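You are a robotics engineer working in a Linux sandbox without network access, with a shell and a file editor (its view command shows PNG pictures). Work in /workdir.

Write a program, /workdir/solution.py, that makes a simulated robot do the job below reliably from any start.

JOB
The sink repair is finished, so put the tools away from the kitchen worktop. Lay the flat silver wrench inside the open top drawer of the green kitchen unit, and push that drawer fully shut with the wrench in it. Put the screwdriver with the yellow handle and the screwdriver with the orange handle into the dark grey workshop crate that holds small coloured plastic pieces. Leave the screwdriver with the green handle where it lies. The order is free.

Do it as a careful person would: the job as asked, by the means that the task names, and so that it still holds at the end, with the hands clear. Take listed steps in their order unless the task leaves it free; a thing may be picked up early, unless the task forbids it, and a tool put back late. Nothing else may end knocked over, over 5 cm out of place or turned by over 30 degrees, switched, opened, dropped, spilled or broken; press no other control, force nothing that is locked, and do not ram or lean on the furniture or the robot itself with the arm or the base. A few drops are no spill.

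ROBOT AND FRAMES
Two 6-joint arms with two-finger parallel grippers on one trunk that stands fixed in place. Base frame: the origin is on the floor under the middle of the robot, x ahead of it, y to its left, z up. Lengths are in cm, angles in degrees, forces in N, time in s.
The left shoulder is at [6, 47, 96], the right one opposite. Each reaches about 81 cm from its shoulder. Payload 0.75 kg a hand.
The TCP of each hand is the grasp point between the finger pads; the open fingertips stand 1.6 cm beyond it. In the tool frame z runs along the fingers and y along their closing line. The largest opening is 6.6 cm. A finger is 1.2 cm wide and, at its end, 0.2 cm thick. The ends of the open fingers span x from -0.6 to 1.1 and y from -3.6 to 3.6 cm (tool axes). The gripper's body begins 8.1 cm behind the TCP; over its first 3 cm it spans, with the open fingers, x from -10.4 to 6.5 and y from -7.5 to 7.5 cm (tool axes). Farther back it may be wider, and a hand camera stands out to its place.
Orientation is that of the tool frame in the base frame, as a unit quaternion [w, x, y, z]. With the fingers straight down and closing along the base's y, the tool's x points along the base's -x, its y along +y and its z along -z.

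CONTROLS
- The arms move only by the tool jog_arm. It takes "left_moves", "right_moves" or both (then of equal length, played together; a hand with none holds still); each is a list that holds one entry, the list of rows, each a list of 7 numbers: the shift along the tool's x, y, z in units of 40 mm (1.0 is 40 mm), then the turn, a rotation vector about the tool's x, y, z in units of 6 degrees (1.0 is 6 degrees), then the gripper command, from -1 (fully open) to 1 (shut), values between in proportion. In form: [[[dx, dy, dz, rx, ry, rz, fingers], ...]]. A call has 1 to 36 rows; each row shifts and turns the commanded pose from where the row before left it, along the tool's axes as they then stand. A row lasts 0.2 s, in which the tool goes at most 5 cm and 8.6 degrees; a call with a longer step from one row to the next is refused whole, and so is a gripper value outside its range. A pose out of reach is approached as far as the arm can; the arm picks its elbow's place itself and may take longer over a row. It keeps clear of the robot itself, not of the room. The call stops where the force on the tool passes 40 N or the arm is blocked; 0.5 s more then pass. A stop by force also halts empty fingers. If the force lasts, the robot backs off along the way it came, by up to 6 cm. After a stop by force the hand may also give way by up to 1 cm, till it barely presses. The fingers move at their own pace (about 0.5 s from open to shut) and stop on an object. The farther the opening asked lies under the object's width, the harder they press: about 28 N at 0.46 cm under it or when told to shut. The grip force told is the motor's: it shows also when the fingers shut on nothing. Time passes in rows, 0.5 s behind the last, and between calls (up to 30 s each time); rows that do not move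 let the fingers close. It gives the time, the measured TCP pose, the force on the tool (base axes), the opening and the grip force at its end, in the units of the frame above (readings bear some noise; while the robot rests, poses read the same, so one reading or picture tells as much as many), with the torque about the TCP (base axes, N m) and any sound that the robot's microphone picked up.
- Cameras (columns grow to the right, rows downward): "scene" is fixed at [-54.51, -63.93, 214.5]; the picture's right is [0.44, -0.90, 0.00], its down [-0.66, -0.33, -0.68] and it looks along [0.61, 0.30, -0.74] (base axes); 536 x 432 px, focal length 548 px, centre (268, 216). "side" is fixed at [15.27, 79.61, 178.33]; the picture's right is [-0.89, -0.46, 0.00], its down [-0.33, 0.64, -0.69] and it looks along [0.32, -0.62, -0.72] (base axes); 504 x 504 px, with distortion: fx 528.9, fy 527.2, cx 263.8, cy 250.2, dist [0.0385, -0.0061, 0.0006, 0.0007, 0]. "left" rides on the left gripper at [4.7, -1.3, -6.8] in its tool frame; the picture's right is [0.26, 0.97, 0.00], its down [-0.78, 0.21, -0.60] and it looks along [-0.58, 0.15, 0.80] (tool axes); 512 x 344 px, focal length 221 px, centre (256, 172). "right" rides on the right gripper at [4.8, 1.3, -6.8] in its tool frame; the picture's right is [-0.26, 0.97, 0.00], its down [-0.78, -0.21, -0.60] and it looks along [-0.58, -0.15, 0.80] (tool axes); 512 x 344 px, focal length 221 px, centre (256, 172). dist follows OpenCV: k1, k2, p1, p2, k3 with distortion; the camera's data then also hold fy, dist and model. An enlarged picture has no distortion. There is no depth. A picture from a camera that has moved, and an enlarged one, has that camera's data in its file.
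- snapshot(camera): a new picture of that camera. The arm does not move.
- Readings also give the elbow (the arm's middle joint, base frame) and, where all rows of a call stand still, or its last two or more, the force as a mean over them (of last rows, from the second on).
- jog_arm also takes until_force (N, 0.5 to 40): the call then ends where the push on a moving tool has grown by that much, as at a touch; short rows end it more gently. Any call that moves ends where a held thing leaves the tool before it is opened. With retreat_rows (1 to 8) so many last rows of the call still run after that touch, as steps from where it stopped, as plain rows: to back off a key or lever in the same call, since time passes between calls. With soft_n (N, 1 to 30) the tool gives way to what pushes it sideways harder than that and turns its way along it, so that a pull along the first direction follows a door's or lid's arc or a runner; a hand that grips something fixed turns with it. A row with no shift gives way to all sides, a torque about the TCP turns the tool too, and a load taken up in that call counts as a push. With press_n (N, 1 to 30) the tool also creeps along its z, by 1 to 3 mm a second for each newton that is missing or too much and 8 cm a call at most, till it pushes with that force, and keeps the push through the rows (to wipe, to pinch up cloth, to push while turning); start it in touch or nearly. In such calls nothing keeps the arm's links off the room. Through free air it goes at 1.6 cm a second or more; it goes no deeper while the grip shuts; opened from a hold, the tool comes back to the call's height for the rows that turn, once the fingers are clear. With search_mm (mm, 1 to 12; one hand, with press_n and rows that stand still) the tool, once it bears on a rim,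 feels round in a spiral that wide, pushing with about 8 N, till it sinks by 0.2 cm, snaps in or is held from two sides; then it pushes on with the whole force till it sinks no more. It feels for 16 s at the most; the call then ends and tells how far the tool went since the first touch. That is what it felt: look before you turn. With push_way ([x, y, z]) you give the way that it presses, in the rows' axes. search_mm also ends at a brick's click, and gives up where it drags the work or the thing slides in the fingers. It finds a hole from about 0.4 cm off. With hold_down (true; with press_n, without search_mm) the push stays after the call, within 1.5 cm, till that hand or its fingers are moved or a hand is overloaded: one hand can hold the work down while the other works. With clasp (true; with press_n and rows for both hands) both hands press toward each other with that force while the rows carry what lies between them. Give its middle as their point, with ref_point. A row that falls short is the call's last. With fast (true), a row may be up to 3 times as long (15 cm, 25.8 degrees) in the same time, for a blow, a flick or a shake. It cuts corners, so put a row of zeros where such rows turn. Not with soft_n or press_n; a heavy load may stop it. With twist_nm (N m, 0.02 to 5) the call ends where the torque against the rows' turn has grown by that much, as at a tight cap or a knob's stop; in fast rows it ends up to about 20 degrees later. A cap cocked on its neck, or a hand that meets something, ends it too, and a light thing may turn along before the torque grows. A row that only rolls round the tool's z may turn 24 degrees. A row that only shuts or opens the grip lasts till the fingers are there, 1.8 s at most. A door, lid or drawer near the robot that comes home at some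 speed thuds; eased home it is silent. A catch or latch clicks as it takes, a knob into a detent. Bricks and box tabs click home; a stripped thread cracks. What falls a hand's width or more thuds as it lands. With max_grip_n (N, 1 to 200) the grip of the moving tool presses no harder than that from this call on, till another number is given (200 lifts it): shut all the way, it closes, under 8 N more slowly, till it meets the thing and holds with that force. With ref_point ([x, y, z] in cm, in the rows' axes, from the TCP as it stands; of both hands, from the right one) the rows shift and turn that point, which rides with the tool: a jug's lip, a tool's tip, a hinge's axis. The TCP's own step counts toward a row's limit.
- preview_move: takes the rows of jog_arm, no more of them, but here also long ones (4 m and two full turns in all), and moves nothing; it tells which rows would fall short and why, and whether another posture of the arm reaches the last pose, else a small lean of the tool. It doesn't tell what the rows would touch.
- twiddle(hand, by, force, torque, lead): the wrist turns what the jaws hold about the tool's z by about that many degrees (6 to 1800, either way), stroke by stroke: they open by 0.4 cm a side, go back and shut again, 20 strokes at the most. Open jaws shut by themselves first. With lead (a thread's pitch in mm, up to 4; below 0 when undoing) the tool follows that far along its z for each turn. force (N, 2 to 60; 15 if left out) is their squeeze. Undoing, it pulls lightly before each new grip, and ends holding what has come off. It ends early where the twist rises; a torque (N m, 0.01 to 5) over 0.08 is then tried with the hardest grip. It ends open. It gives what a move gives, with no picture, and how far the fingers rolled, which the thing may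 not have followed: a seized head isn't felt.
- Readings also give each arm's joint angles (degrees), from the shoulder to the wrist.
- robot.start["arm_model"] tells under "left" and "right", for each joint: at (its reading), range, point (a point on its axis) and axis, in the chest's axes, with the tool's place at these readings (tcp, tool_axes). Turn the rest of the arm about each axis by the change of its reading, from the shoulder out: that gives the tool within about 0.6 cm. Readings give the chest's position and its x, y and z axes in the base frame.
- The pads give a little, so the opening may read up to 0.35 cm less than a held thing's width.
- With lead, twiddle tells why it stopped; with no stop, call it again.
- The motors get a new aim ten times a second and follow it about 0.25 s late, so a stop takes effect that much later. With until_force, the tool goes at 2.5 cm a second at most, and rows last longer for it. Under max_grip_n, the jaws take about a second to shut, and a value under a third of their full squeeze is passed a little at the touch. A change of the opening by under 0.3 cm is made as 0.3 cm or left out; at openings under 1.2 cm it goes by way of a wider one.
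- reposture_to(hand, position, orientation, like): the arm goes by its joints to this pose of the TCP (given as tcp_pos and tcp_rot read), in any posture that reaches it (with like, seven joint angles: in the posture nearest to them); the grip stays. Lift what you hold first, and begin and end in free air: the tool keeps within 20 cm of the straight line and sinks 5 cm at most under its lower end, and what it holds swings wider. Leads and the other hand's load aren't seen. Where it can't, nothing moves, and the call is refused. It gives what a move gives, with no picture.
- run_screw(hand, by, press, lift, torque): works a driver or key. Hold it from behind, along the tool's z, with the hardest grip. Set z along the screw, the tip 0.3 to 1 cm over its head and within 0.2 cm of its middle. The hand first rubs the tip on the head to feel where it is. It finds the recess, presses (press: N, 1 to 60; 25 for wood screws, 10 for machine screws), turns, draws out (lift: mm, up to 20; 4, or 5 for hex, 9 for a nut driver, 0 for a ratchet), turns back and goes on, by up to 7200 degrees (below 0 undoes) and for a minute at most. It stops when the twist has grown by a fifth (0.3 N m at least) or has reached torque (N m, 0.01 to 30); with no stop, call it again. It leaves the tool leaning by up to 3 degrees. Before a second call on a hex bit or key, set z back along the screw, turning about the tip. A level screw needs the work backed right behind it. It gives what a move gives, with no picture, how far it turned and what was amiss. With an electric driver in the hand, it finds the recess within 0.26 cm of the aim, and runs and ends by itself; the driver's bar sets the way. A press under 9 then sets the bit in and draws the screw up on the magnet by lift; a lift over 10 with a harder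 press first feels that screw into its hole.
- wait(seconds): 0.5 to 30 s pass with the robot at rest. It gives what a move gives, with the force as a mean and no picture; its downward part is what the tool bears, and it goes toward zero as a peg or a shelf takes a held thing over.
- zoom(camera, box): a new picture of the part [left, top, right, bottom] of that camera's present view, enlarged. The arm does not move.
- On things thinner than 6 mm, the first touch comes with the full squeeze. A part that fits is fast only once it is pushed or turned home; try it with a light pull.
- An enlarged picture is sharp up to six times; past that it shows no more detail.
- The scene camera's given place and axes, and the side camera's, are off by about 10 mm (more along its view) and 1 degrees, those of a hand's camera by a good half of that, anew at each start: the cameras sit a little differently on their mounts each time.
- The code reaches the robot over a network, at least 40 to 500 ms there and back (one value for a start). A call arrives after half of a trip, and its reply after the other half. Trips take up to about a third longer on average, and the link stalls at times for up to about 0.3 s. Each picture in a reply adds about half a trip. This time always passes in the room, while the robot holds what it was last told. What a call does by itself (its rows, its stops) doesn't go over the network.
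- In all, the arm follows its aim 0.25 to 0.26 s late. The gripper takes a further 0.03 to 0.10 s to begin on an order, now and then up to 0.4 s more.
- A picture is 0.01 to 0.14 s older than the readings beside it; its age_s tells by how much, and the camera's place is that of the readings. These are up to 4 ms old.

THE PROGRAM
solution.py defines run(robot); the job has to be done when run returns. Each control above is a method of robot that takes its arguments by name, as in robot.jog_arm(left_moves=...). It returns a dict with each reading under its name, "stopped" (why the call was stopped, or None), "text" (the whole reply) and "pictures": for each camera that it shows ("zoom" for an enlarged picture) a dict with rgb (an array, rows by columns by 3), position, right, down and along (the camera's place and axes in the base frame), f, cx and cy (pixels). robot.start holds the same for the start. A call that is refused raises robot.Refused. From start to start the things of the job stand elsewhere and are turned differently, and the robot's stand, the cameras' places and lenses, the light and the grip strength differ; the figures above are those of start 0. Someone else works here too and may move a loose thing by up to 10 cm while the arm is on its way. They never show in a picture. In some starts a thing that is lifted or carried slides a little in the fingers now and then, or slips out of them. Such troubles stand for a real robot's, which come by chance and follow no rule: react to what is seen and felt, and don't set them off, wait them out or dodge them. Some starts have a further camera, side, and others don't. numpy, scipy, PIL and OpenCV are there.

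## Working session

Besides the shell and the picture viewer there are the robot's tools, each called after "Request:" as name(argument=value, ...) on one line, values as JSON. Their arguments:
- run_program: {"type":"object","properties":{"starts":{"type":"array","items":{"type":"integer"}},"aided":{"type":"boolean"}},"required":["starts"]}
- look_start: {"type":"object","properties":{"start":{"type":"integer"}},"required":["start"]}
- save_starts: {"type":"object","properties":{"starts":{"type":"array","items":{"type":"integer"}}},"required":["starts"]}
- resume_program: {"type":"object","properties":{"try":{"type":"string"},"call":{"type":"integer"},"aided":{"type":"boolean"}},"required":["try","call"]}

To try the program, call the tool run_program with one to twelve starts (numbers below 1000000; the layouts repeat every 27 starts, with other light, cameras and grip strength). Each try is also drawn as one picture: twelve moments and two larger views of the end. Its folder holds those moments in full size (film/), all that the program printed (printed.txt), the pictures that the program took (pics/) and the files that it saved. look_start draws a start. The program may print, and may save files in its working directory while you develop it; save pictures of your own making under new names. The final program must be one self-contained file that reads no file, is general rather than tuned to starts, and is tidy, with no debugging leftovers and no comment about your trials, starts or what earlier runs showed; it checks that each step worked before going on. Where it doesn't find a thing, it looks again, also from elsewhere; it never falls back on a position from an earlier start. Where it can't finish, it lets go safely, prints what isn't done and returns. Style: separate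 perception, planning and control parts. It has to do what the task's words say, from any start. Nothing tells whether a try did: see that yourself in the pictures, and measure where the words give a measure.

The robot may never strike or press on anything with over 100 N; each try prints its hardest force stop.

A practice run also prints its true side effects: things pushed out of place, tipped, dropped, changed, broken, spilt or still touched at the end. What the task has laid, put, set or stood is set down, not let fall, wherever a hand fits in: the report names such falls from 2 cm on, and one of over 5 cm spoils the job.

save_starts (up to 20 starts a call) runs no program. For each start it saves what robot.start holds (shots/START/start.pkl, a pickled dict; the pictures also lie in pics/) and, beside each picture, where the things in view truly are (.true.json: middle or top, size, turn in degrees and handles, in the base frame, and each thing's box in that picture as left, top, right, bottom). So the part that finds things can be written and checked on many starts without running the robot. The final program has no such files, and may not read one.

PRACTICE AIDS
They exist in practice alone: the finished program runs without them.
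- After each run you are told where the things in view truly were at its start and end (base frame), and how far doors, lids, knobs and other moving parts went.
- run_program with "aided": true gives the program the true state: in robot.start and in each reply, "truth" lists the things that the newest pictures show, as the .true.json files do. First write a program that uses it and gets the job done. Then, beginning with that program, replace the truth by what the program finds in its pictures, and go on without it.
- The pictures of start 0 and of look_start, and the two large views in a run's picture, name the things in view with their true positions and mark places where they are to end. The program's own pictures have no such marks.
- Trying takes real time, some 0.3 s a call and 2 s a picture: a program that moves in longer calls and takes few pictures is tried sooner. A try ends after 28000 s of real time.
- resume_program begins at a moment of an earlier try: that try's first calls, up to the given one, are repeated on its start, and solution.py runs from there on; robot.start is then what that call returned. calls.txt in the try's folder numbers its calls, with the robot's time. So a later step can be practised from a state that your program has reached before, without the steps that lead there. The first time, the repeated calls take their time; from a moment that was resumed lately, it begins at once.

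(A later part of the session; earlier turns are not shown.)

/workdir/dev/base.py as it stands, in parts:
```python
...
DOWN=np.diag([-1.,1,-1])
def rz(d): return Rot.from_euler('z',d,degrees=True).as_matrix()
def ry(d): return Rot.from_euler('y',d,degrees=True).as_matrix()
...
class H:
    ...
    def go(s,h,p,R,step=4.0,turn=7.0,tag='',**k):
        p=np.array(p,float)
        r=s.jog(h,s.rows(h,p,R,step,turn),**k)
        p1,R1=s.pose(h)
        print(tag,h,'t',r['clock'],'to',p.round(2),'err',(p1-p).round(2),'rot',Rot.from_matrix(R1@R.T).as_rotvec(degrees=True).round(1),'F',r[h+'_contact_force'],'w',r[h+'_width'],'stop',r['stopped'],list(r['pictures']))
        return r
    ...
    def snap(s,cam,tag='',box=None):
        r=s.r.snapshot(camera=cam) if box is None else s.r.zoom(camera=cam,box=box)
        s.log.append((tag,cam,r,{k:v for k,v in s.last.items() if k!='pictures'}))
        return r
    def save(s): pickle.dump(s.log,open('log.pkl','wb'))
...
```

Request:
run_program(starts=[0], aided=true)

```text
start 0: the program ran to its end; ended at 21 s after 26 calls; force stops 0; side effects: wrench is still touched; picture: runs/003_start0/film.png
truly, at the start (base frame, cm): ten millimeter wrench middle [65.9, -30.6, 91.3], turned 99.0 degrees; top kitchen unit drawer inside top [54.8, -72.9, 76.8], turned -90.0 degrees; top kitchen unit drawer middle [48.2, -72.9, 78.7], slid to 32.0 (shut 0.0, open 47.5); screwdriver middle [52.0, -5.3, 92.1], turned 82.0 degrees; scrap crate middle [71.9, 42.9, 97.2], turned 85.0 degrees; screwdriver middle [52.0, 15.7, 92.1], turned 82.0 degrees; failed print middle [63.3, 41.7, 92.8], turned -126.0 degrees; failed print middle [63.3, 56.7, 92.7], turned 27.0 degrees; failed print middle [64.7, 50.6, 92.8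], turned -152.0 degrees; failed print middle [64.1, 29.3, 92.9], turned 168.0 degrees
truly, at the end (base frame, cm): ten millimeter wrench middle [65.8, -30.6, 100.1], turned 99.0 degrees; top kitchen unit drawer inside top [54.8, -72.9, 76.8], turned -90.0 degrees; top kitchen unit drawer middle [48.2, -72.9, 78.7], slid to 32.0 (shut 0.0, open 47.5); screwdriver middle [52.0, -5.3, 92.1], turned 82.0 degrees; scrap crate middle [71.9, 42.9, 97.2], turned 85.0 degrees; screwdriver middle [52.0, 15.7, 92.1], turned 82.0 degrees; screwdriver middle [82.3, -51.0, 92.1], turned 180.0 degrees; dinner plate middle [71.5, -62.0, 91.9], turned 90.0 degrees; measuring cup middle [102.0, -38.5, 98.2], turned 90.0 degrees; failed print middle [63.3, 41.7, 92.8], turned -126.0 degrees; failed print middle [63.3, 56.7, 92.7], turned 27.0 degrees; failed print middle [64.7, 50.6, 92.8], turned -152.0 degrees; failed print middle [64.1, 29.3, 92.9], turned 168.0 degrees; kitchen sponge middle [101.5, -56.0, 92.5]
truly, parts that move: top kitchen unit drawer slides from 0 (shut) to 475 (open) mm: 320 at the start, 320 to 320 on the way, 320 at the end
611, -0.3263, -0.6756]), 'along': array([ 0.6058,  0.299 , -0.7373]), 'f': 1577.3, 'cx': 103.8, 'cy': 334.1, 'age_s': 0.056} (432, 536, 3)
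{'stopped': None, 'text': 'right hand would fall short: row 1 (row 1: the arm is stretched; short by 28.1 cm and 0.0 degrees; no clear posture reaches the last pose from here)', 'right hand would fall short': 'row 1 (row 1: the arm is stretched; short by 28.1 cm and 0.0 degrees; no clear posture reaches the last pose from here)', 'truth': [{'name': 'ten millimeter wrench', 'centre': [65.8, -30.6, 100.1], 'size': [2.4, 21.1, 0.6], 'yaw': 99.0, 'tilt': 1, 'foot_top_z': [99.7, 100.4]}, {'name': 'top kitchen unit drawer inside', 'top': [54.8, -72.9, 76.8], 'size': [51.3, 48.6], 'yaw': -90.0}, {'name': 'top kitchen unit drawer', 'centre': [48.2, -72.9, 78.7], 'handles': [[23.7, -72.9, 80.5]], 'moves': 'slides', 'axis': [-1.0, 0.0, 0.0], 'now': 32.0, 'shut_open': [0.0, 47.5]}, {'name': 'screwdriver', 'centre': [52.0, -5.3, 92.1], 'size': [2.2, 2.2, 18.0], 'yaw': 82.0, 'tilt': 90, 'foot_top_z': [91.0, 93.2]}, {'name': 'scrap crate', 'centre': [71.9, 42.9, 97.2], 'size': [40.0, 30.0, 12.0], 'yaw': 85.0, 'tilt': 0, 'foot_top_z': [91.0, 103.3]}, {'name': 'screwdriver', 'centre': [52.0, 15.7, 92.1], 'size': [2.2, 2.2, 18.0], 'yaw': 82.0, 'tilt': 90, 'foot_top_z': [91.0, 93.2]}, {'name': 'screwdriver', 'centre': [82.3, -51.0, 92.1], 'size': [2.2, 2.2, 18.0], 'yaw': 180.0, 'tilt': 90, 'foot_top_z': [91.0, 93.2]}, {'name': 'dinner plate', 'centre': [71.5, -62.0, 91.9], 'size': [20.2, 19.9, 1.9], 'yaw': 90.0, 'tilt': 0, 'foot_top_z': [91.0, 92.9]}, {'name': 'measuring cup', 'centre': [102.0, -38.5, 98.2], 'size': [17.3, 12.0, 14.5], 'yaw': 90.0, 'tilt': 0, 'foot_top_z': [91.0, 105.5], 'handles': [[102.0, -30.5, 99.0]]}, {'name': 'failed print', 'centre': [63.3, 41.7, 92.8], 'size': [3.2, 2.6, 2.3], 'yaw': -126.0, 'tilt': 0, 'foot_top_z': [91.7, 94.0]}, {'name': 'failed print', 'centre':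 [63.3, 56.7, 92.7], 'size': [3.2, 2.6, 2.3], 'yaw': 27.0, 'tilt': 0, 'foot_top_z': [91.5, 93.9]}, {'name': 'failed print', 'centre': [64.7, 50.6, 92.8], 'size': [3.2, 2.6, 2.3], 'yaw': -152.0, 'tilt': 0, 'foot_top_z': [91.6, 93.9]}, {'name': 'failed print', 'centre': [64.1, 29.3, 92.9], 'size': [3.2, 2.6, 2.3], 'yaw': 168.0, 'tilt': 0, 'foot_top_z': [91.8, 94.1]}, {'name': 'kitchen sponge', 'centre': [101.5, -56.0, 92.5], 'corners': [[98.4, -51.2, 92.3], [98.4, -60.8, 92.7], [104.6, -60.8, 92.7], [104.6, -51.2, 92.7]], 'top_z': 94.0}], 'pictures': {}}
```

```bash
cd /workdir/runs/003_start0; ls . pics film; cut -c1-420 printed.txt | grep -v "^\[{" | head -90; cat calls.txt | cut -c1-200 | head -30
```

```text
.:
calls.txt
film
film.png
log.pkl
pics
printed.txt
solution.py

film:
00_0s.png
01_0s.png
02_6s.png
03_6s.png
04_6s.png
05_11s.png
06_11s.png
07_18s.png
08_18s.png
09_18s.png
10_21s.png
11_21s.png

pics:
000_left.json
000_left.png
000_right.json
000_right.png
000_scene.json
000_scene.png
000_side.json
000_side.png
009_right.json
009_right.png
015_right.json
015_right.png
016_zoom.json
016_zoom.png
020_right.json
020_right.png
023_right.json
023_right.png
025_right.json
025_right.png
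027_right.json
027_right.png
028_zoom.json
028_zoom.png
clock: 0.8
left_tcp_pos: [30.03, 47.01, 115.76]
left_tcp_rot: [-0.005, 0.001, 1.0, -0.001]
left_contact_force: [0.0, -1.0, 0.9]
left_mean force: [0.76, -0.6, 0.6]
left_torque: [0.07, -0.05, 0.01]
left_width: 6.59
left_grasp_force: 0.0
left_joint angles: [-0.1, -19.2, 0.0, 90.9, 0.1, 108.9, -0.2]
left_elbow: [1.68, 47.01, 126.29]
right_tcp_pos: [26.5, -32.37, 121.81]
right_tcp_rot: [-0.003, -0.001, 1.0, -0.003]
right_contact_force: [0.3, -0.7, -1.6]
right_mean force: [-0.06, -1.29, -0.95]
right_torque: [0.21, -0.18, 0.09]
right_width: 6.59
right_grasp_force: 0.1
right_joint angles: [35.5, -12.2, 0.0, 71.7, 0.0, 120.9, 35.4]
right_elbow: [5.61, -47.3, 126.61]
right joints allow a turn about the tool's z of: [140.0, -210.0]
chest position: [-0.0, -0.0, 96.01]
chest axes: [[1.0, 0.0, 0.0], [0.0, 1.0, 0.0], [0.0, 0.0, 1.0]]
dict_keys(['stopped', 'text', 'clock', 'left_tcp_pos', 'left_tcp_rot', 'left_contact_force', 'left_mean force', 'left_torque', 'left_width', 'left_grasp_force', 'left_joint angles', 'left_elbow', 'right_tcp_pos', 'right_tcp_rot', 'right_contact_force', 'right_mean force', 'right_torque', 'right_width', 'right_grasp_force', 'right_joint angles', 'right_elbow', "right joints allow a turn about the tool's z of", 'chest 
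1.5 [26.5, -32.37, 121.81] [-0.003, -0.001, 1.0, -0.003]
2.3 [26.5, -32.37, 121.81] [-0.003, -0.001, 1.0, -0.003]
3.1 [26.49, -32.37, 121.81] [-0.003, -0.001, 1.0, -0.003]
 right t 5.6 to [ 57.9 -30.6 113.3] err [ 0.05 -0.02 -0.23] rot [ 0.2  0.8 -0.1] F [-24.1, -8.2, -13.6] w 6.59 stop None []
 right t 6.4 to [ 57.9 -30.6 113.3] err [ 0.49  0.07 -1.08] rot [-0.   0.8 -0.2] F [24.2, 7.0, 13.3] w 6.59 stop None []
 right t 7.1 to [ 57.9 -30.6 113.3] err [ 0.17 -0.06 -0.54] rot [-0.4  0.3  0.1] F [30.2, 9.6, 16.1] w 6.59 stop None []
taken dict_keys(['stopped', 'text', 'taken', 'truth', 'pictures'])
8.0 [58.05, -30.66, 112.77] [0.17, -0.088, 0.981, 0.012]
8.8 [58.04, -30.66, 112.77] [0.17, -0.088, 0.981, 0.012]
 right t 10.3 to [ 65.9 -30.6 101.3] err [-0.27  0.2   1.64] rot [ 0.4 -1.  -0.2] F [-19.0, -5.1, -6.4] w 6.59 stop None []
 right t 11.1 to [ 65.9 -30.6 101.3] err [0.17 0.03 0.71] rot [ 0.5 -0.8  0.1] F [-18.0, -4.3, -4.5] w 6.59 stop None []
2.00 times; it has an f, cx and cy of its own {'position': array([ 59.01, -30.59, 106.3 ]), 'right': array([0.0667, 0.9938, 0.089 ]), 'down': array([ 0.552 , -0.111 ,  0.8264]), 'along': array([ 0.8311, -0.0059, -0.556 ]), 'f': 442.7, 'cx': 256.0, 'cy': 172.0, 'age_s': 0.048} (344, 512, 3)
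grip 0 t 12.6 [66.12, -30.66, 100.87] w 3.29 0.0 [-4.9, -1.5, -2.2]
 right t 13.6 to [ 65.9 -30.6  96.3] err [ 0.11 -0.06 -1.16] rot [-0.2  0.9  0.1] F [33.5, 9.2, 4.5] w 3.29 stop None []
 right t 14.4 to [ 65.9 -30.6  96.3] err [-0.11 -0.08 -0.32] rot [0.1 0.2 0.2] F [33.6, 9.3, 4.8] w 3.29 stop None []
 right t 17.7 to [ 65.9 -30.6  90.3] err [-0.02  0.01  2.73] rot [ 0.4 -0.8 -0.5] F [23.0, 6.9, 9.6] w 3.32 stop stopped in row 13 (right hand): the force on the tool changed by as much as was asked; the commanded pose now lies on the row's line, as far along as the tool got []
clock: 17.7
left_tcp_pos: [30.01, 47.02, 115.74]
left_tcp_rot: [-0.005, 0.001, 1.0, -0.002]
left_contact_force: [0.4, 0.3, 0.9]
left_torque: [0.03, 0.01, 0.04]
left_width: 6.59
left_grasp_force: 0.0
left_joint angles: [-0.2, -19.2, 0.0, 90.9, 0.2, 108.9, -0.2]
left_elbow: [1.68, 47.01, 126.29]
right_tcp_pos: [65.88, -30.59, 93.03]
right_tcp_rot: [0.18, -0.081, 0.98, 0.017]
right_contact_force: [23.0, 6.9, 9.6]
right_torque: [-0.2, 0.51, -0.12]
right_width: 3.32
right_grasp_force: 0.4
right_joint angles: [16.0, 43.8, 0.0, 49.8, -2.2, 65.7, 7.0]
right_elbow: [30.1, -40.09, 113.5]
right joints allow a turn about the tool's z of: [160.0, -180.0]
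chest position: [-0.02, -0.0, 96.01]
chest axes: [[1.0, 0.0, 0.0003], [0.0, 1.0, 0.0], [-0.0003, 0.0, 1.0]]
stopped in row 13 (right hand): the force on the tool changed by as much as was asked; the commanded pose now lies on the row's line, as far along as the tool got
grip 1 t 19.0 [66.0, -30.88, 92.99] w 1.32 28.3 [14.2, 3.0, 4.9]
 right t 20.7 to [ 65.9 -30.6 101.3] err [-0.19  0.11  0.45] rot [ 0.3 -0.9 -0.1] F [-29.1, -9.5, -10.5] w 1.32 stop None []
{'position': array([-54.51, -63.93, 214.5 ]), 'right': array([ 0.4426, -0.8967,  0.    ]), 'down': array([-0.6611, -0.3263, -0.6756]), 'along': array([ 0.6058,  0.299 , -0.7373]), 'f': 1577.3, 'cx': 103.8, 'cy': 334.1, 'age_s': 0.056} (432, 536, 3)
{'stopped': None, 'text': 'right hand would fall short: row 1 (row 1: the arm is stretched; short by 28.1 cm and 0.0 degrees; no clear posture reaches the last pose from here)', 'right hand would fall short': 'row 1 (row 1: the arm is stretched; short by 28.1 cm and 0.0 degrees; no clear posture reaches the last pose from here)', 'truth': [{'name': 'ten millimeter wrench', 'centre': [65.8, -30.6, 100.1], 'size': [2.4
1 0.8 s jog_arm
2 1.5 s jog_arm
3 2.3 s jog_arm
4 3.1 s jog_arm
5 5.6 s jog_arm
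6 6.4 s jog_arm
7 7.1 s jog_arm
8 7.2 s snapshot
9 8.0 s jog_arm
10 8.8 s jog_arm
11 10.3 s jog_arm
12 11.1 s jog_arm
13 11.2 s snapshot
14 11.3 s zoom
15 12.6 s jog_arm
16 13.6 s jog_arm
17 14.4 s jog_arm
18 14.4 s snapshot
19 17.7 s jog_arm
20 17.8 s snapshot
21 19.0 s jog_arm
22 19.1 s snapshot
23 20.7 s jog_arm
24 20.8 s snapshot
25 20.9 s zoom
26 21.1 s preview_move
```

View /workdir/runs/003_start0/film.png

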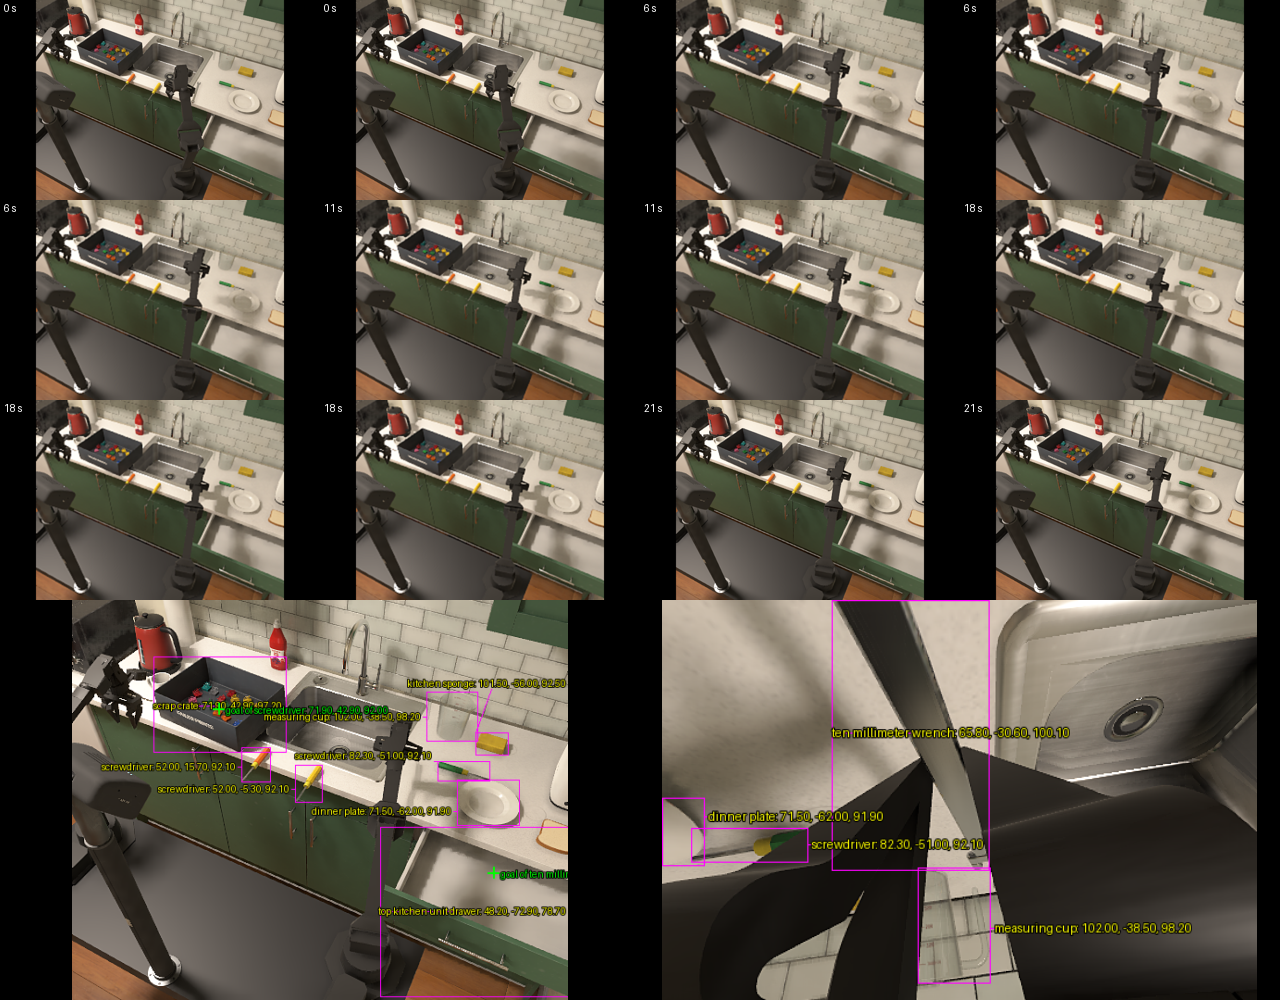

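```bash
cd /workdir; cat > dev/grid.py <<'E'
import sys,cv2,numpy as np
out=sys.argv[1]; C=int(sys.argv[2]); fs=sys.argv[3:]
ims=[cv2.imread(f) for f in fs]
for im,f in zip(ims,fs): cv2.putText(im,'/'.join(f.split('/')[-3:]).replace('/pics','')[-34:],(3,14),0,0.45,(0,255,255),1)
h=max(i.shape[0] for i in ims); w=max(i.shape[1] for i in ims)
R=(len(ims)+C-1)//C
M=np.zeros((R*h,C*w,3),np.uint8)
for i,im in enumerate(ims): M[i//C*h:i//C*h+im.shape[0],i%C*w:i%C*w+im.shape[1]]=im
cv2.imwrite(out,M)
E
P=runs/003_start0/pics; python3 dev/grid.py dev/g.png 3 $P/009_right.png $P/015_right.png $P/016_zoom.png $P/020_right.png $P/023_right.png $P/025_right.png $P/027_right.png $P/028_zoom.png; cat $P/015_right.json
```

```text
{"position": [59.02, -30.6, 106.34], "right": [0.0666, 0.9937, 0.0897], "down": [0.5504, -0.1116, 0.8274], "along": [0.8322, -0.0057, -0.5544], "f": 221.3, "cx": 256.0, "cy": 172.0, "age_s": 0.018}
```

View /workdir/dev/g.png

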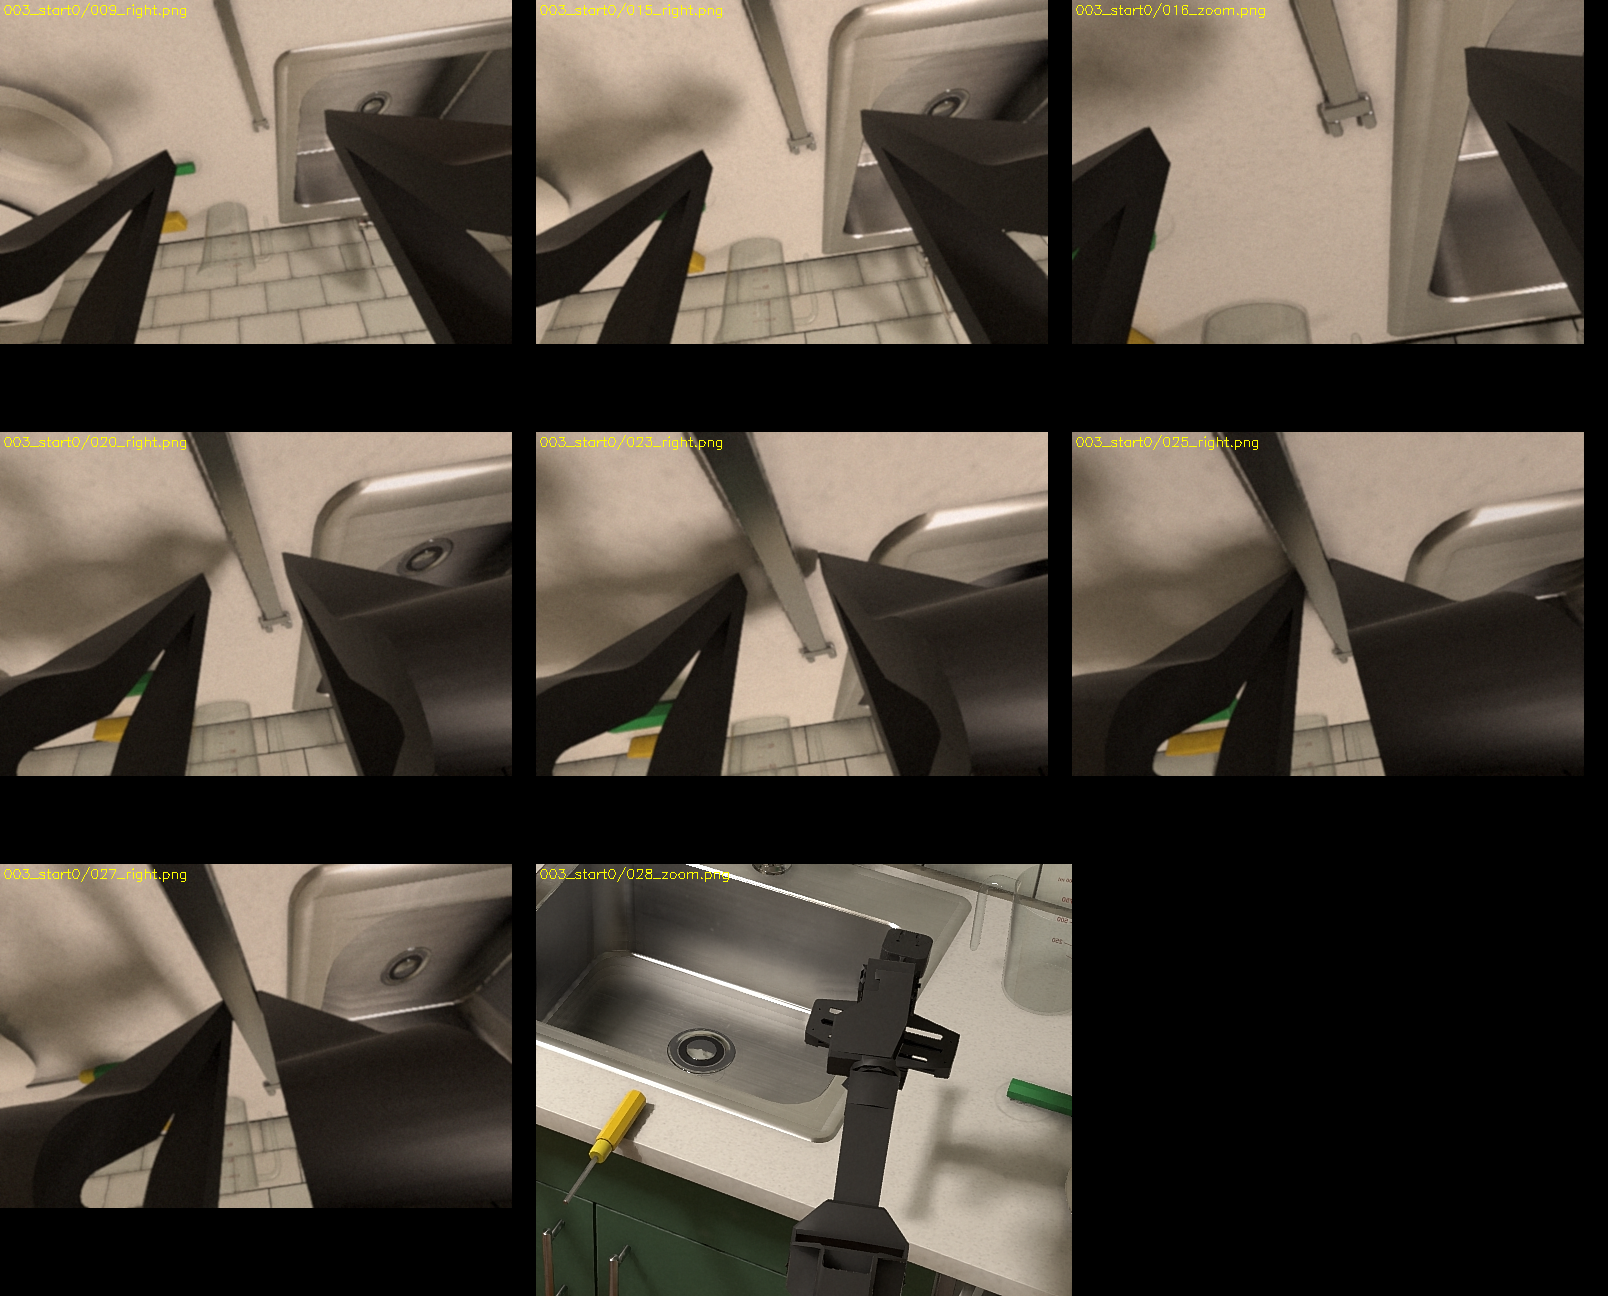

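```bash
cd /workdir; cat > dev/vis.py <<'E'
import numpy as np, cv2, json, pickle
def load(f):
    d=json.load(open(f.replace('.png','.json')))
    d={k:(np.array(v,float) if isinstance(v,list) else v) for k,v in d.items()}
    d['rgb']=cv2.imread(f)[...,::-1].copy(); return d
def proj(p,P):
    d=np.asarray(P,float)-p['position']
    z=d@p['along']; x=d@p['right']/z; y=d@p['down']/z
    if 'dist' in p:
        k1,k2,p1,p2,k3=p['dist']; r=x*x+y*y; s=1+k1*r+k2*r*r+k3*r**3
        x,y=x*s+2*p1*x*y+p2*(r+2*x*x),y*s+p1*(r+2*y*y)+2*p2*x*y
    return np.stack([p['cx']+p['f']*x,p['cy']+p.get('fy',p['f'])*y],-1)
def back(p,uv,z):
    uv=np.asarray(uv,float)
    d=p['along']+np.multiply.outer((uv[...,0]-p['cx'])/p['f'],p['right'])+np.multiply.outer((uv[...,1]-p['cy'])/p['f'],p['down'])
    return p['position']+d*((z-p['position'][2])/d[...,2])[...,None]
def ortho(p,z,x0,x1,y0,y1,s):
    X,Y=np.meshgrid(np.arange(x1,x0,-1/s),np.arange(y1,y0,-1/s),indexing='ij')
    P=np.stack([X,Y,np.full_like(X,z)],-1)
    uv=proj(p,P).astype(np.float32)-0.5
    uv[(P-p['position'])@p['along']<1]=-10
    return cv2.remap(p['rgb'],uv[...,0],uv[...,1],cv2.INTER_LINEAR)
def grid(im,x0,x1,y0,y1,s,st=10):
    im=im.copy()
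    for x in range(int(np.ceil(x0/st))*st,int(x1),st):
        r=int((x1-x)*s); im[r,::3]=(0,255,255); cv2.putText(im,str(x),(0,r),0,0.35,(0,0,255),1)
    for y in range(int(np.ceil(y0/st))*st,int(y1),st):
        c=int((y1-y)*s); 
        if c<im.shape[1]: im[::3,c]=(0,255,255); cv2.putText(im,str(y),(c,10),0,0.35,(0,0,255),1)
    return im
E
cat > dev/t1.py <<'E'
import sys; sys.path.insert(0,'dev')
from vis import *
P='runs/003_start0/pics/'
ims=[]
for f in ['000_right','009_right','015_right','020_right','000_scene','000_side']:
    p=load(P+f+'.png'); a=(45,100,-70,-5,8)
    im=grid(ortho(p,91.3,*a),*a)
    c=np.array([65.9,-30.6]); d=np.array([np.cos(np.radians(9)),np.sin(np.radians(9))])*10.55
    for e in (c-d,c+d): cv2.circle(im,(int((a[3]-e[1])*8),int((a[1]-e[0])*8)),3,(255,0,0),-1)
    ims.append(im)
cv2.imwrite('dev/g.png',np.vstack([np.hstack(ims[:3]),np.hstack(ims[3:])])[...,::-1])
E
python3 dev/t1.py
```

```text
(no output)
```

View /workdir/dev/g.png

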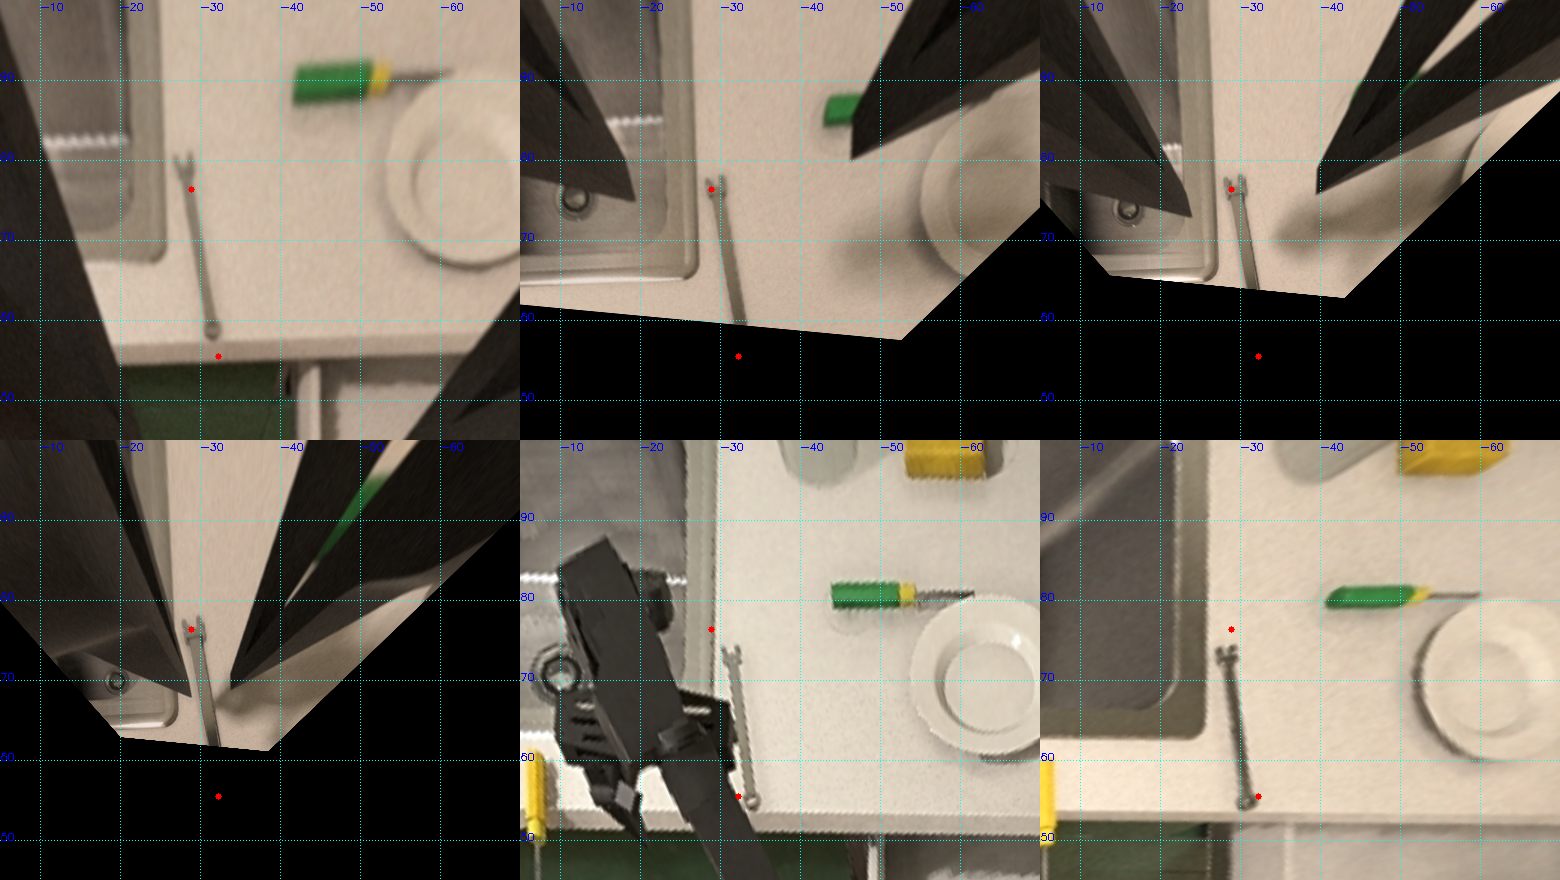

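```bash
cd /workdir; cat dev/base.py > solution.py; cat >> solution.py <<'E'
def proj(p,P):
    d=np.asarray(P,float)-p['position']
    z=d@p['along']; return p['cx']+p['f']*(d@p['right'])/z,p['cy']+p['f']*(d@p['down'])/z
def zoomat(h,cam,P,half,tag):
    u,v=proj(h.r.start['pictures'][cam],P)
    h.snap(cam,tag,[int(u-half*1.24),int(v-half),int(u+half*1.24),int(v+half)])
def run(robot):
    h=H(robot)
    # gripper seen square on from the scene camera
    cam=robot.start['pictures']['scene']
    p=np.array([42,35,122.])
    a=p-cam['position']; a/=np.linalg.norm(a)
    y=-a; z=np.cross(y,[1,0,0]); z/=np.linalg.norm(z)
    if z[2]>0: z=-z
    R=np.stack([np.cross(y,z),y,z],1)
    print(R)
    for i in range(2): h.go('left',p,R)
    zoomat(h,'scene',p-R[:,2]*10,85,'g1')
    R2=R@rz(90)
    for i in range(2): h.go('left',p,R2)
    zoomat(h,'scene',p-R[:,2]*10,85,'g2')
    h.go('left',[35,47,120],DOWN)
    zoomat(h,'scene',[38,-60,84],45,'dr')
    zoomat(h,'scene',[54,-5,92],36,'sd')
    zoomat(h,'scene',[72,45,95],100,'cr')
    # stretch
    R=rz(-40)@ry(-45)@DOWN
    d=np.array([np.cos(np.radians(-40)),np.sin(np.radians(-40)),0])
    for r in [60,66,68,70,71,72,73]:
        q=np.array([6,47,100.])+d*r
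        h.go('left',q,R,step=2); 
        print(h.last['left_joint angles'])
        h.go('left',q+[0,0,-3],R,step=0.4,until_force=5,tag='   down')
        h.go('left',q,R,step=1,tag='   up')
    h.snap('left','x')
    h.save()
E
```

```text
(no output)
```

Request:
run_program(starts=[13])

```text
start 13: the program ran to its end; ended at 36 s after 32 calls; force stops 0; side effects: none; picture: runs/004_start13/film.png
truly, at the start (base frame, cm): ten millimeter wrench middle [66.6, -37.9, 91.3], turned -74.0 degrees; top kitchen unit drawer inside top [54.8, -72.8, 76.8], turned -90.0 degrees; top kitchen unit drawer middle [48.2, -72.8, 78.7], slid to 32.0 (shut 0.0, open 47.5); screwdriver middle [52.0, -5.3, 92.1], turned 82.0 degrees; scrap crate middle [74.7, 48.7, 97.0], turned 1.0 degrees; screwdriver middle [52.0, 15.7, 92.1], turned 82.0 degrees; failed print middle [61.3, 48.3, 92.6], turned 161.0 degrees; failed print middle [60.3, 55.0, 92.6], turned 84.0 degrees; failed print middle [60.7, 39.2, 92.6], turned 80.0 degrees; failed print middle [59.2, 59.7, 92.6], turned -3.0 degrees; failed print middle [64.5, 52.4, 92.6], turned 5.0 degrees; failed print middle [65.4, 40.3, 92.6], turned -40.0 degrees; failed print middle [64.0, 60.0, 92.6], turned 164.0 degrees
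truly, at the end (base frame, cm): ten millimeter wrench middle [66.6, -37.9, 91.3], turned -74.0 degrees; top kitchen unit drawer inside top [54.8, -72.8, 76.8], turned -90.0 degrees; top kitchen unit drawer middle [48.2, -72.8, 78.7], slid to 32.0 (shut 0.0, open 47.5); screwdriver middle [52.0, -5.3, 92.1], turned 82.0 degrees; scrap crate middle [74.7, 48.7, 97.0], turned 1.0 degrees; screwdriver middle [52.0, 15.7, 92.1], turned 82.0 degrees; failed print middle [60.7, 39.2, 92.6], turned 80.0 degrees; failed print middle [70.7, 38.5, 92.6], turned 47.0 degrees; failed print middle [65.4, 40.3, 92.6], turned -40.0 degrees; failed print middle [79.6, 37.7, 92.6], turned 97.0 degrees; failed print middle [75.3, 40.6, 92.6], turned 159.0 degrees
truly, parts that move: top kitchen unit drawer slides from 0 (shut) to 475 (open) mm: 320 at the start, 320 to 320 on the way, 320 at the end
2 0.2 0.2] F [-18.6, 15.0, -6.7] w 6.6 stop stopped in row 3 (left hand): the force on the tool changed by as much as was asked; the commanded pose now lies on the row's line, as far along as the tool got []
   up left t 22.5 to [ 58.09   3.29 100.  ] err [0.12 0.05 0.18] rot [0.1 0.2 0.1] F [-14.0, 11.2, -4.1] w 6.6 stop None []
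 left t 23.4 to [ 59.62   2.   100.  ] err [-0.1   0.03  0.42] rot [-0.2 -0.  -0.1] F [-24.2, 19.6, -5.7] w 6.6 stop None []
[40.0, 46.4, 0.0, 39.4, 0.3, 49.0, -0.3]
   down left t 24.5 to [59.62  2.   97.  ] err [0.01 0.01 3.37] rot [ 0.  -0.1 -0.1] F [-18.7, 16.6, -7.8] w 6.6 stop stopped in row 3 (left hand): the force on the tool changed by as much as was asked; the commanded pose now lies on the row's line, as far along as the tool got []
   up left t 25.4 to [ 59.62   2.   100.  ] err [-0.02  0.06  0.88] rot [ 0.   0.  -0.1] F [-25.0, 22.1, -7.5] w 6.6 stop None []
 left t 26.2 to [ 60.39   1.36 100.  ] err [-0.03  0.06  0.  ] rot [ 0.   0.  -0.1] F [-25.8, 22.6, -7.1] w 6.6 stop None []
[40.0, 51.1, 0.0, 31.4, 0.1, 52.6, -0.2]
   down left t 27.6 to [60.39  1.36 97.  ] err [ 0.04 -0.    3.28] rot [-0.1 -0.3 -0.1] F [-22.1, 18.8, -6.2] w 6.6 stop stopped in row 3 (left hand): the force on the tool changed by as much as was asked; the commanded pose now lies on the row's line, as far along as the tool got []
   up left t 28.4 to [ 60.39   1.36 100.  ] err [-0.02  0.01  0.76] rot [-0.2 -0.4 -0.2] F [6.5, -5.7, 6.5] w 6.6 stop None []
 left t 29.3 to [ 61.16   0.72 100.  ] err [-0.19  0.1   0.1 ] rot [0.1 0.2 0.4] F [-10.0, 9.3, -0.8] w 6.6 stop None []
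[40.1, 59.4, 0.0, 14.9, -0.3, 60.9, 0.5]
   down left t 30.4 to [61.16  0.72 97.  ] err [-0.21  0.14  2.81] rot [0.3 0.6 0.4] F [-9.8, 7.8, -0.7] w 6.6 stop stopped in row 2 (left hand): the force on the tool changed by as much as was asked; the commanded pose now lies on the row's line, as far along as the tool got []
   up left t 31.3 to [ 61.16   0.72 100.  ] err [-0.07 -0.03 -1.37] rot [0.6 0.8 0. ] F [7.8, -6.9, 0.5] w 6.6 stop None []
 left t 32.2 to [6.192e+01 8.000e-02 1.000e+02] err [-0.86  0.61  0.35] rot [-0.2 -0.2 -0.1] F [-7.8, 6.6, 1.4] w 6.6 stop None []
[40.1, 59.8, 0.0, 13.9, -0.2, 60.9, 0.1]
   down left t 34.6 to [6.192e+01 8.000e-02 9.700e+01] err [-0.32  0.1   0.46] rot [-0.1 -0.2 -0.2] F [-2.3, 1.1, 5.0] w 6.6 stop None []
   up left t 35.5 to [6.192e+01 8.000e-02 1.000e+02] err [-0.29  0.08 -3.02] rot [ 0.1  0.1 -0.1] F [0.6, -0.3, 1.4] w 6.6 stop None []
```

```bash
cd /workdir; cut -c1-150 runs/004_start13/printed.txt | head -24; P=runs/004_start13/pics; python3 dev/grid.py dev/g.png 3 $P/*zoom.png $P/0[1-9]*left.png
```

```text
[[-0.99031306 -0.13885262  0.        ]
 [-0.1001299   0.71413808  0.69280647]
 [-0.09619799  0.6860953  -0.72112356]]
 left t 1.8 to [ 42.  35. 122.] err [-3.54  3.52 -1.88] rot [-12.6   1.1  -2.4] F [-13.0, 10.0, -16.2] w 6.6 stop None []
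 left t 2.7 to [ 42.  35. 122.] err [-3.47  3.44 -1.85] rot [-12.    0.9  -2.5] F [-14.3, 9.7, -14.7] w 6.6 stop None []
 left t 3.7 to [ 42.  35. 122.] err [-3.25  3.34 -1.93] rot [-10.2 -52.4  66.2] F [-15.6, 10.2, -16.0] w 6.6 stop None []
 left t 4.6 to [ 42.  35. 122.] err [-3.2   3.33 -1.98] rot [-10.1 -50.6  63.7] F [-11.7, 8.8, -10.9] w 6.6 stop None []
 left t 6.5 to [ 35.  47. 120.] err [ 0.6  -0.12 -0.43] rot [ 0.6  0.8 -0.1] F [14.4, -0.6, 13.4] w 6.6 stop None []
 left t 12.5 to [ 51.96   8.43 100.  ] err [-0.38  0.45  0.42] rot [ 0.5 -0.3  0.4] F [-13.3, 11.4, -1.5] w 6.6 stop None []
[40.2, 20.8, 0.0, 83.3, -1.6, 31.0, 1.3]
   down left t 14.3 to [51.96  8.43 97.  ] err [-0.04 -0.    2.21] rot [ 0.5 -0.5  0.2] F [-1.7, 3.1, -3.1] w 6.6 stop stopped in row 6 (left hand): t
   up left t 15.2 to [ 51.96   8.43 100.  ] err [-0.3  -0.06 -0.67] rot [ 0.5  1.  -0.6] F [-6.1, 3.7, -6.7] w 6.6 stop None []
 left t 16.6 to [ 56.56   4.58 100.  ] err [-0.04  0.08  1.66] rot [-1.  -1.2  0. ] F [-18.5, 15.2, -5.2] w 6.6 stop None []
[40.0, 33.5, 0.0, 60.9, 0.0, 39.2, -0.1]
   down left t 18.0 to [56.56  4.58 97.  ] err [0.07 0.01 4.44] rot [-0.7 -0.8 -0. ] F [-14.2, 11.6, -6.5] w 6.6 stop stopped in row 4 (left hand): th
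   up left t 19.1 to [ 56.56   4.58 100.  ] err [0.04 0.02 1.21] rot [-0.2 -0.1  0.2] F [-7.2, 5.9, 1.7] w 6.6 stop None []
 left t 20.2 to [ 58.09   3.29 100.  ] err [ 0.06  0.1  -0.32] rot [0.1 0.1 0.2] F [-20.9, 17.2, -6.3] w 6.6 stop None []
[40.0, 40.2, 0.0, 52.2, -0.2, 42.7, 0.2]
   down left t 21.6 to [58.09  3.29 97.  ] err [0.08 0.08 2.77] rot [0.2 0.2 0.2] F [-18.6, 15.0, -6.7] w 6.6 stop stopped in row 3 (left hand): the f
   up left t 22.5 to [ 58.09   3.29 100.  ] err [0.12 0.05 0.18] rot [0.1 0.2 0.1] F [-14.0, 11.2, -4.1] w 6.6 stop None []
 left t 23.4 to [ 59.62   2.   100.  ] err [-0.1   0.03  0.42] rot [-0.2 -0.  -0.1] F [-24.2, 19.6, -5.7] w 6.6 stop None []
[40.0, 46.4, 0.0, 39.4, 0.3, 49.0, -0.3]
   down left t 24.5 to [59.62  2.   97.  ] err [0.01 0.01 3.37] rot [ 0.  -0.1 -0.1] F [-18.7, 16.6, -7.8] w 6.6 stop stopped in row 3 (left hand): th
   up left t 25.4 to [ 59.62   2.   100.  ] err [-0.02  0.06  0.88] rot [ 0.   0.  -0.1] F [-25.0, 22.1, -7.5] w 6.6 stop None []
```

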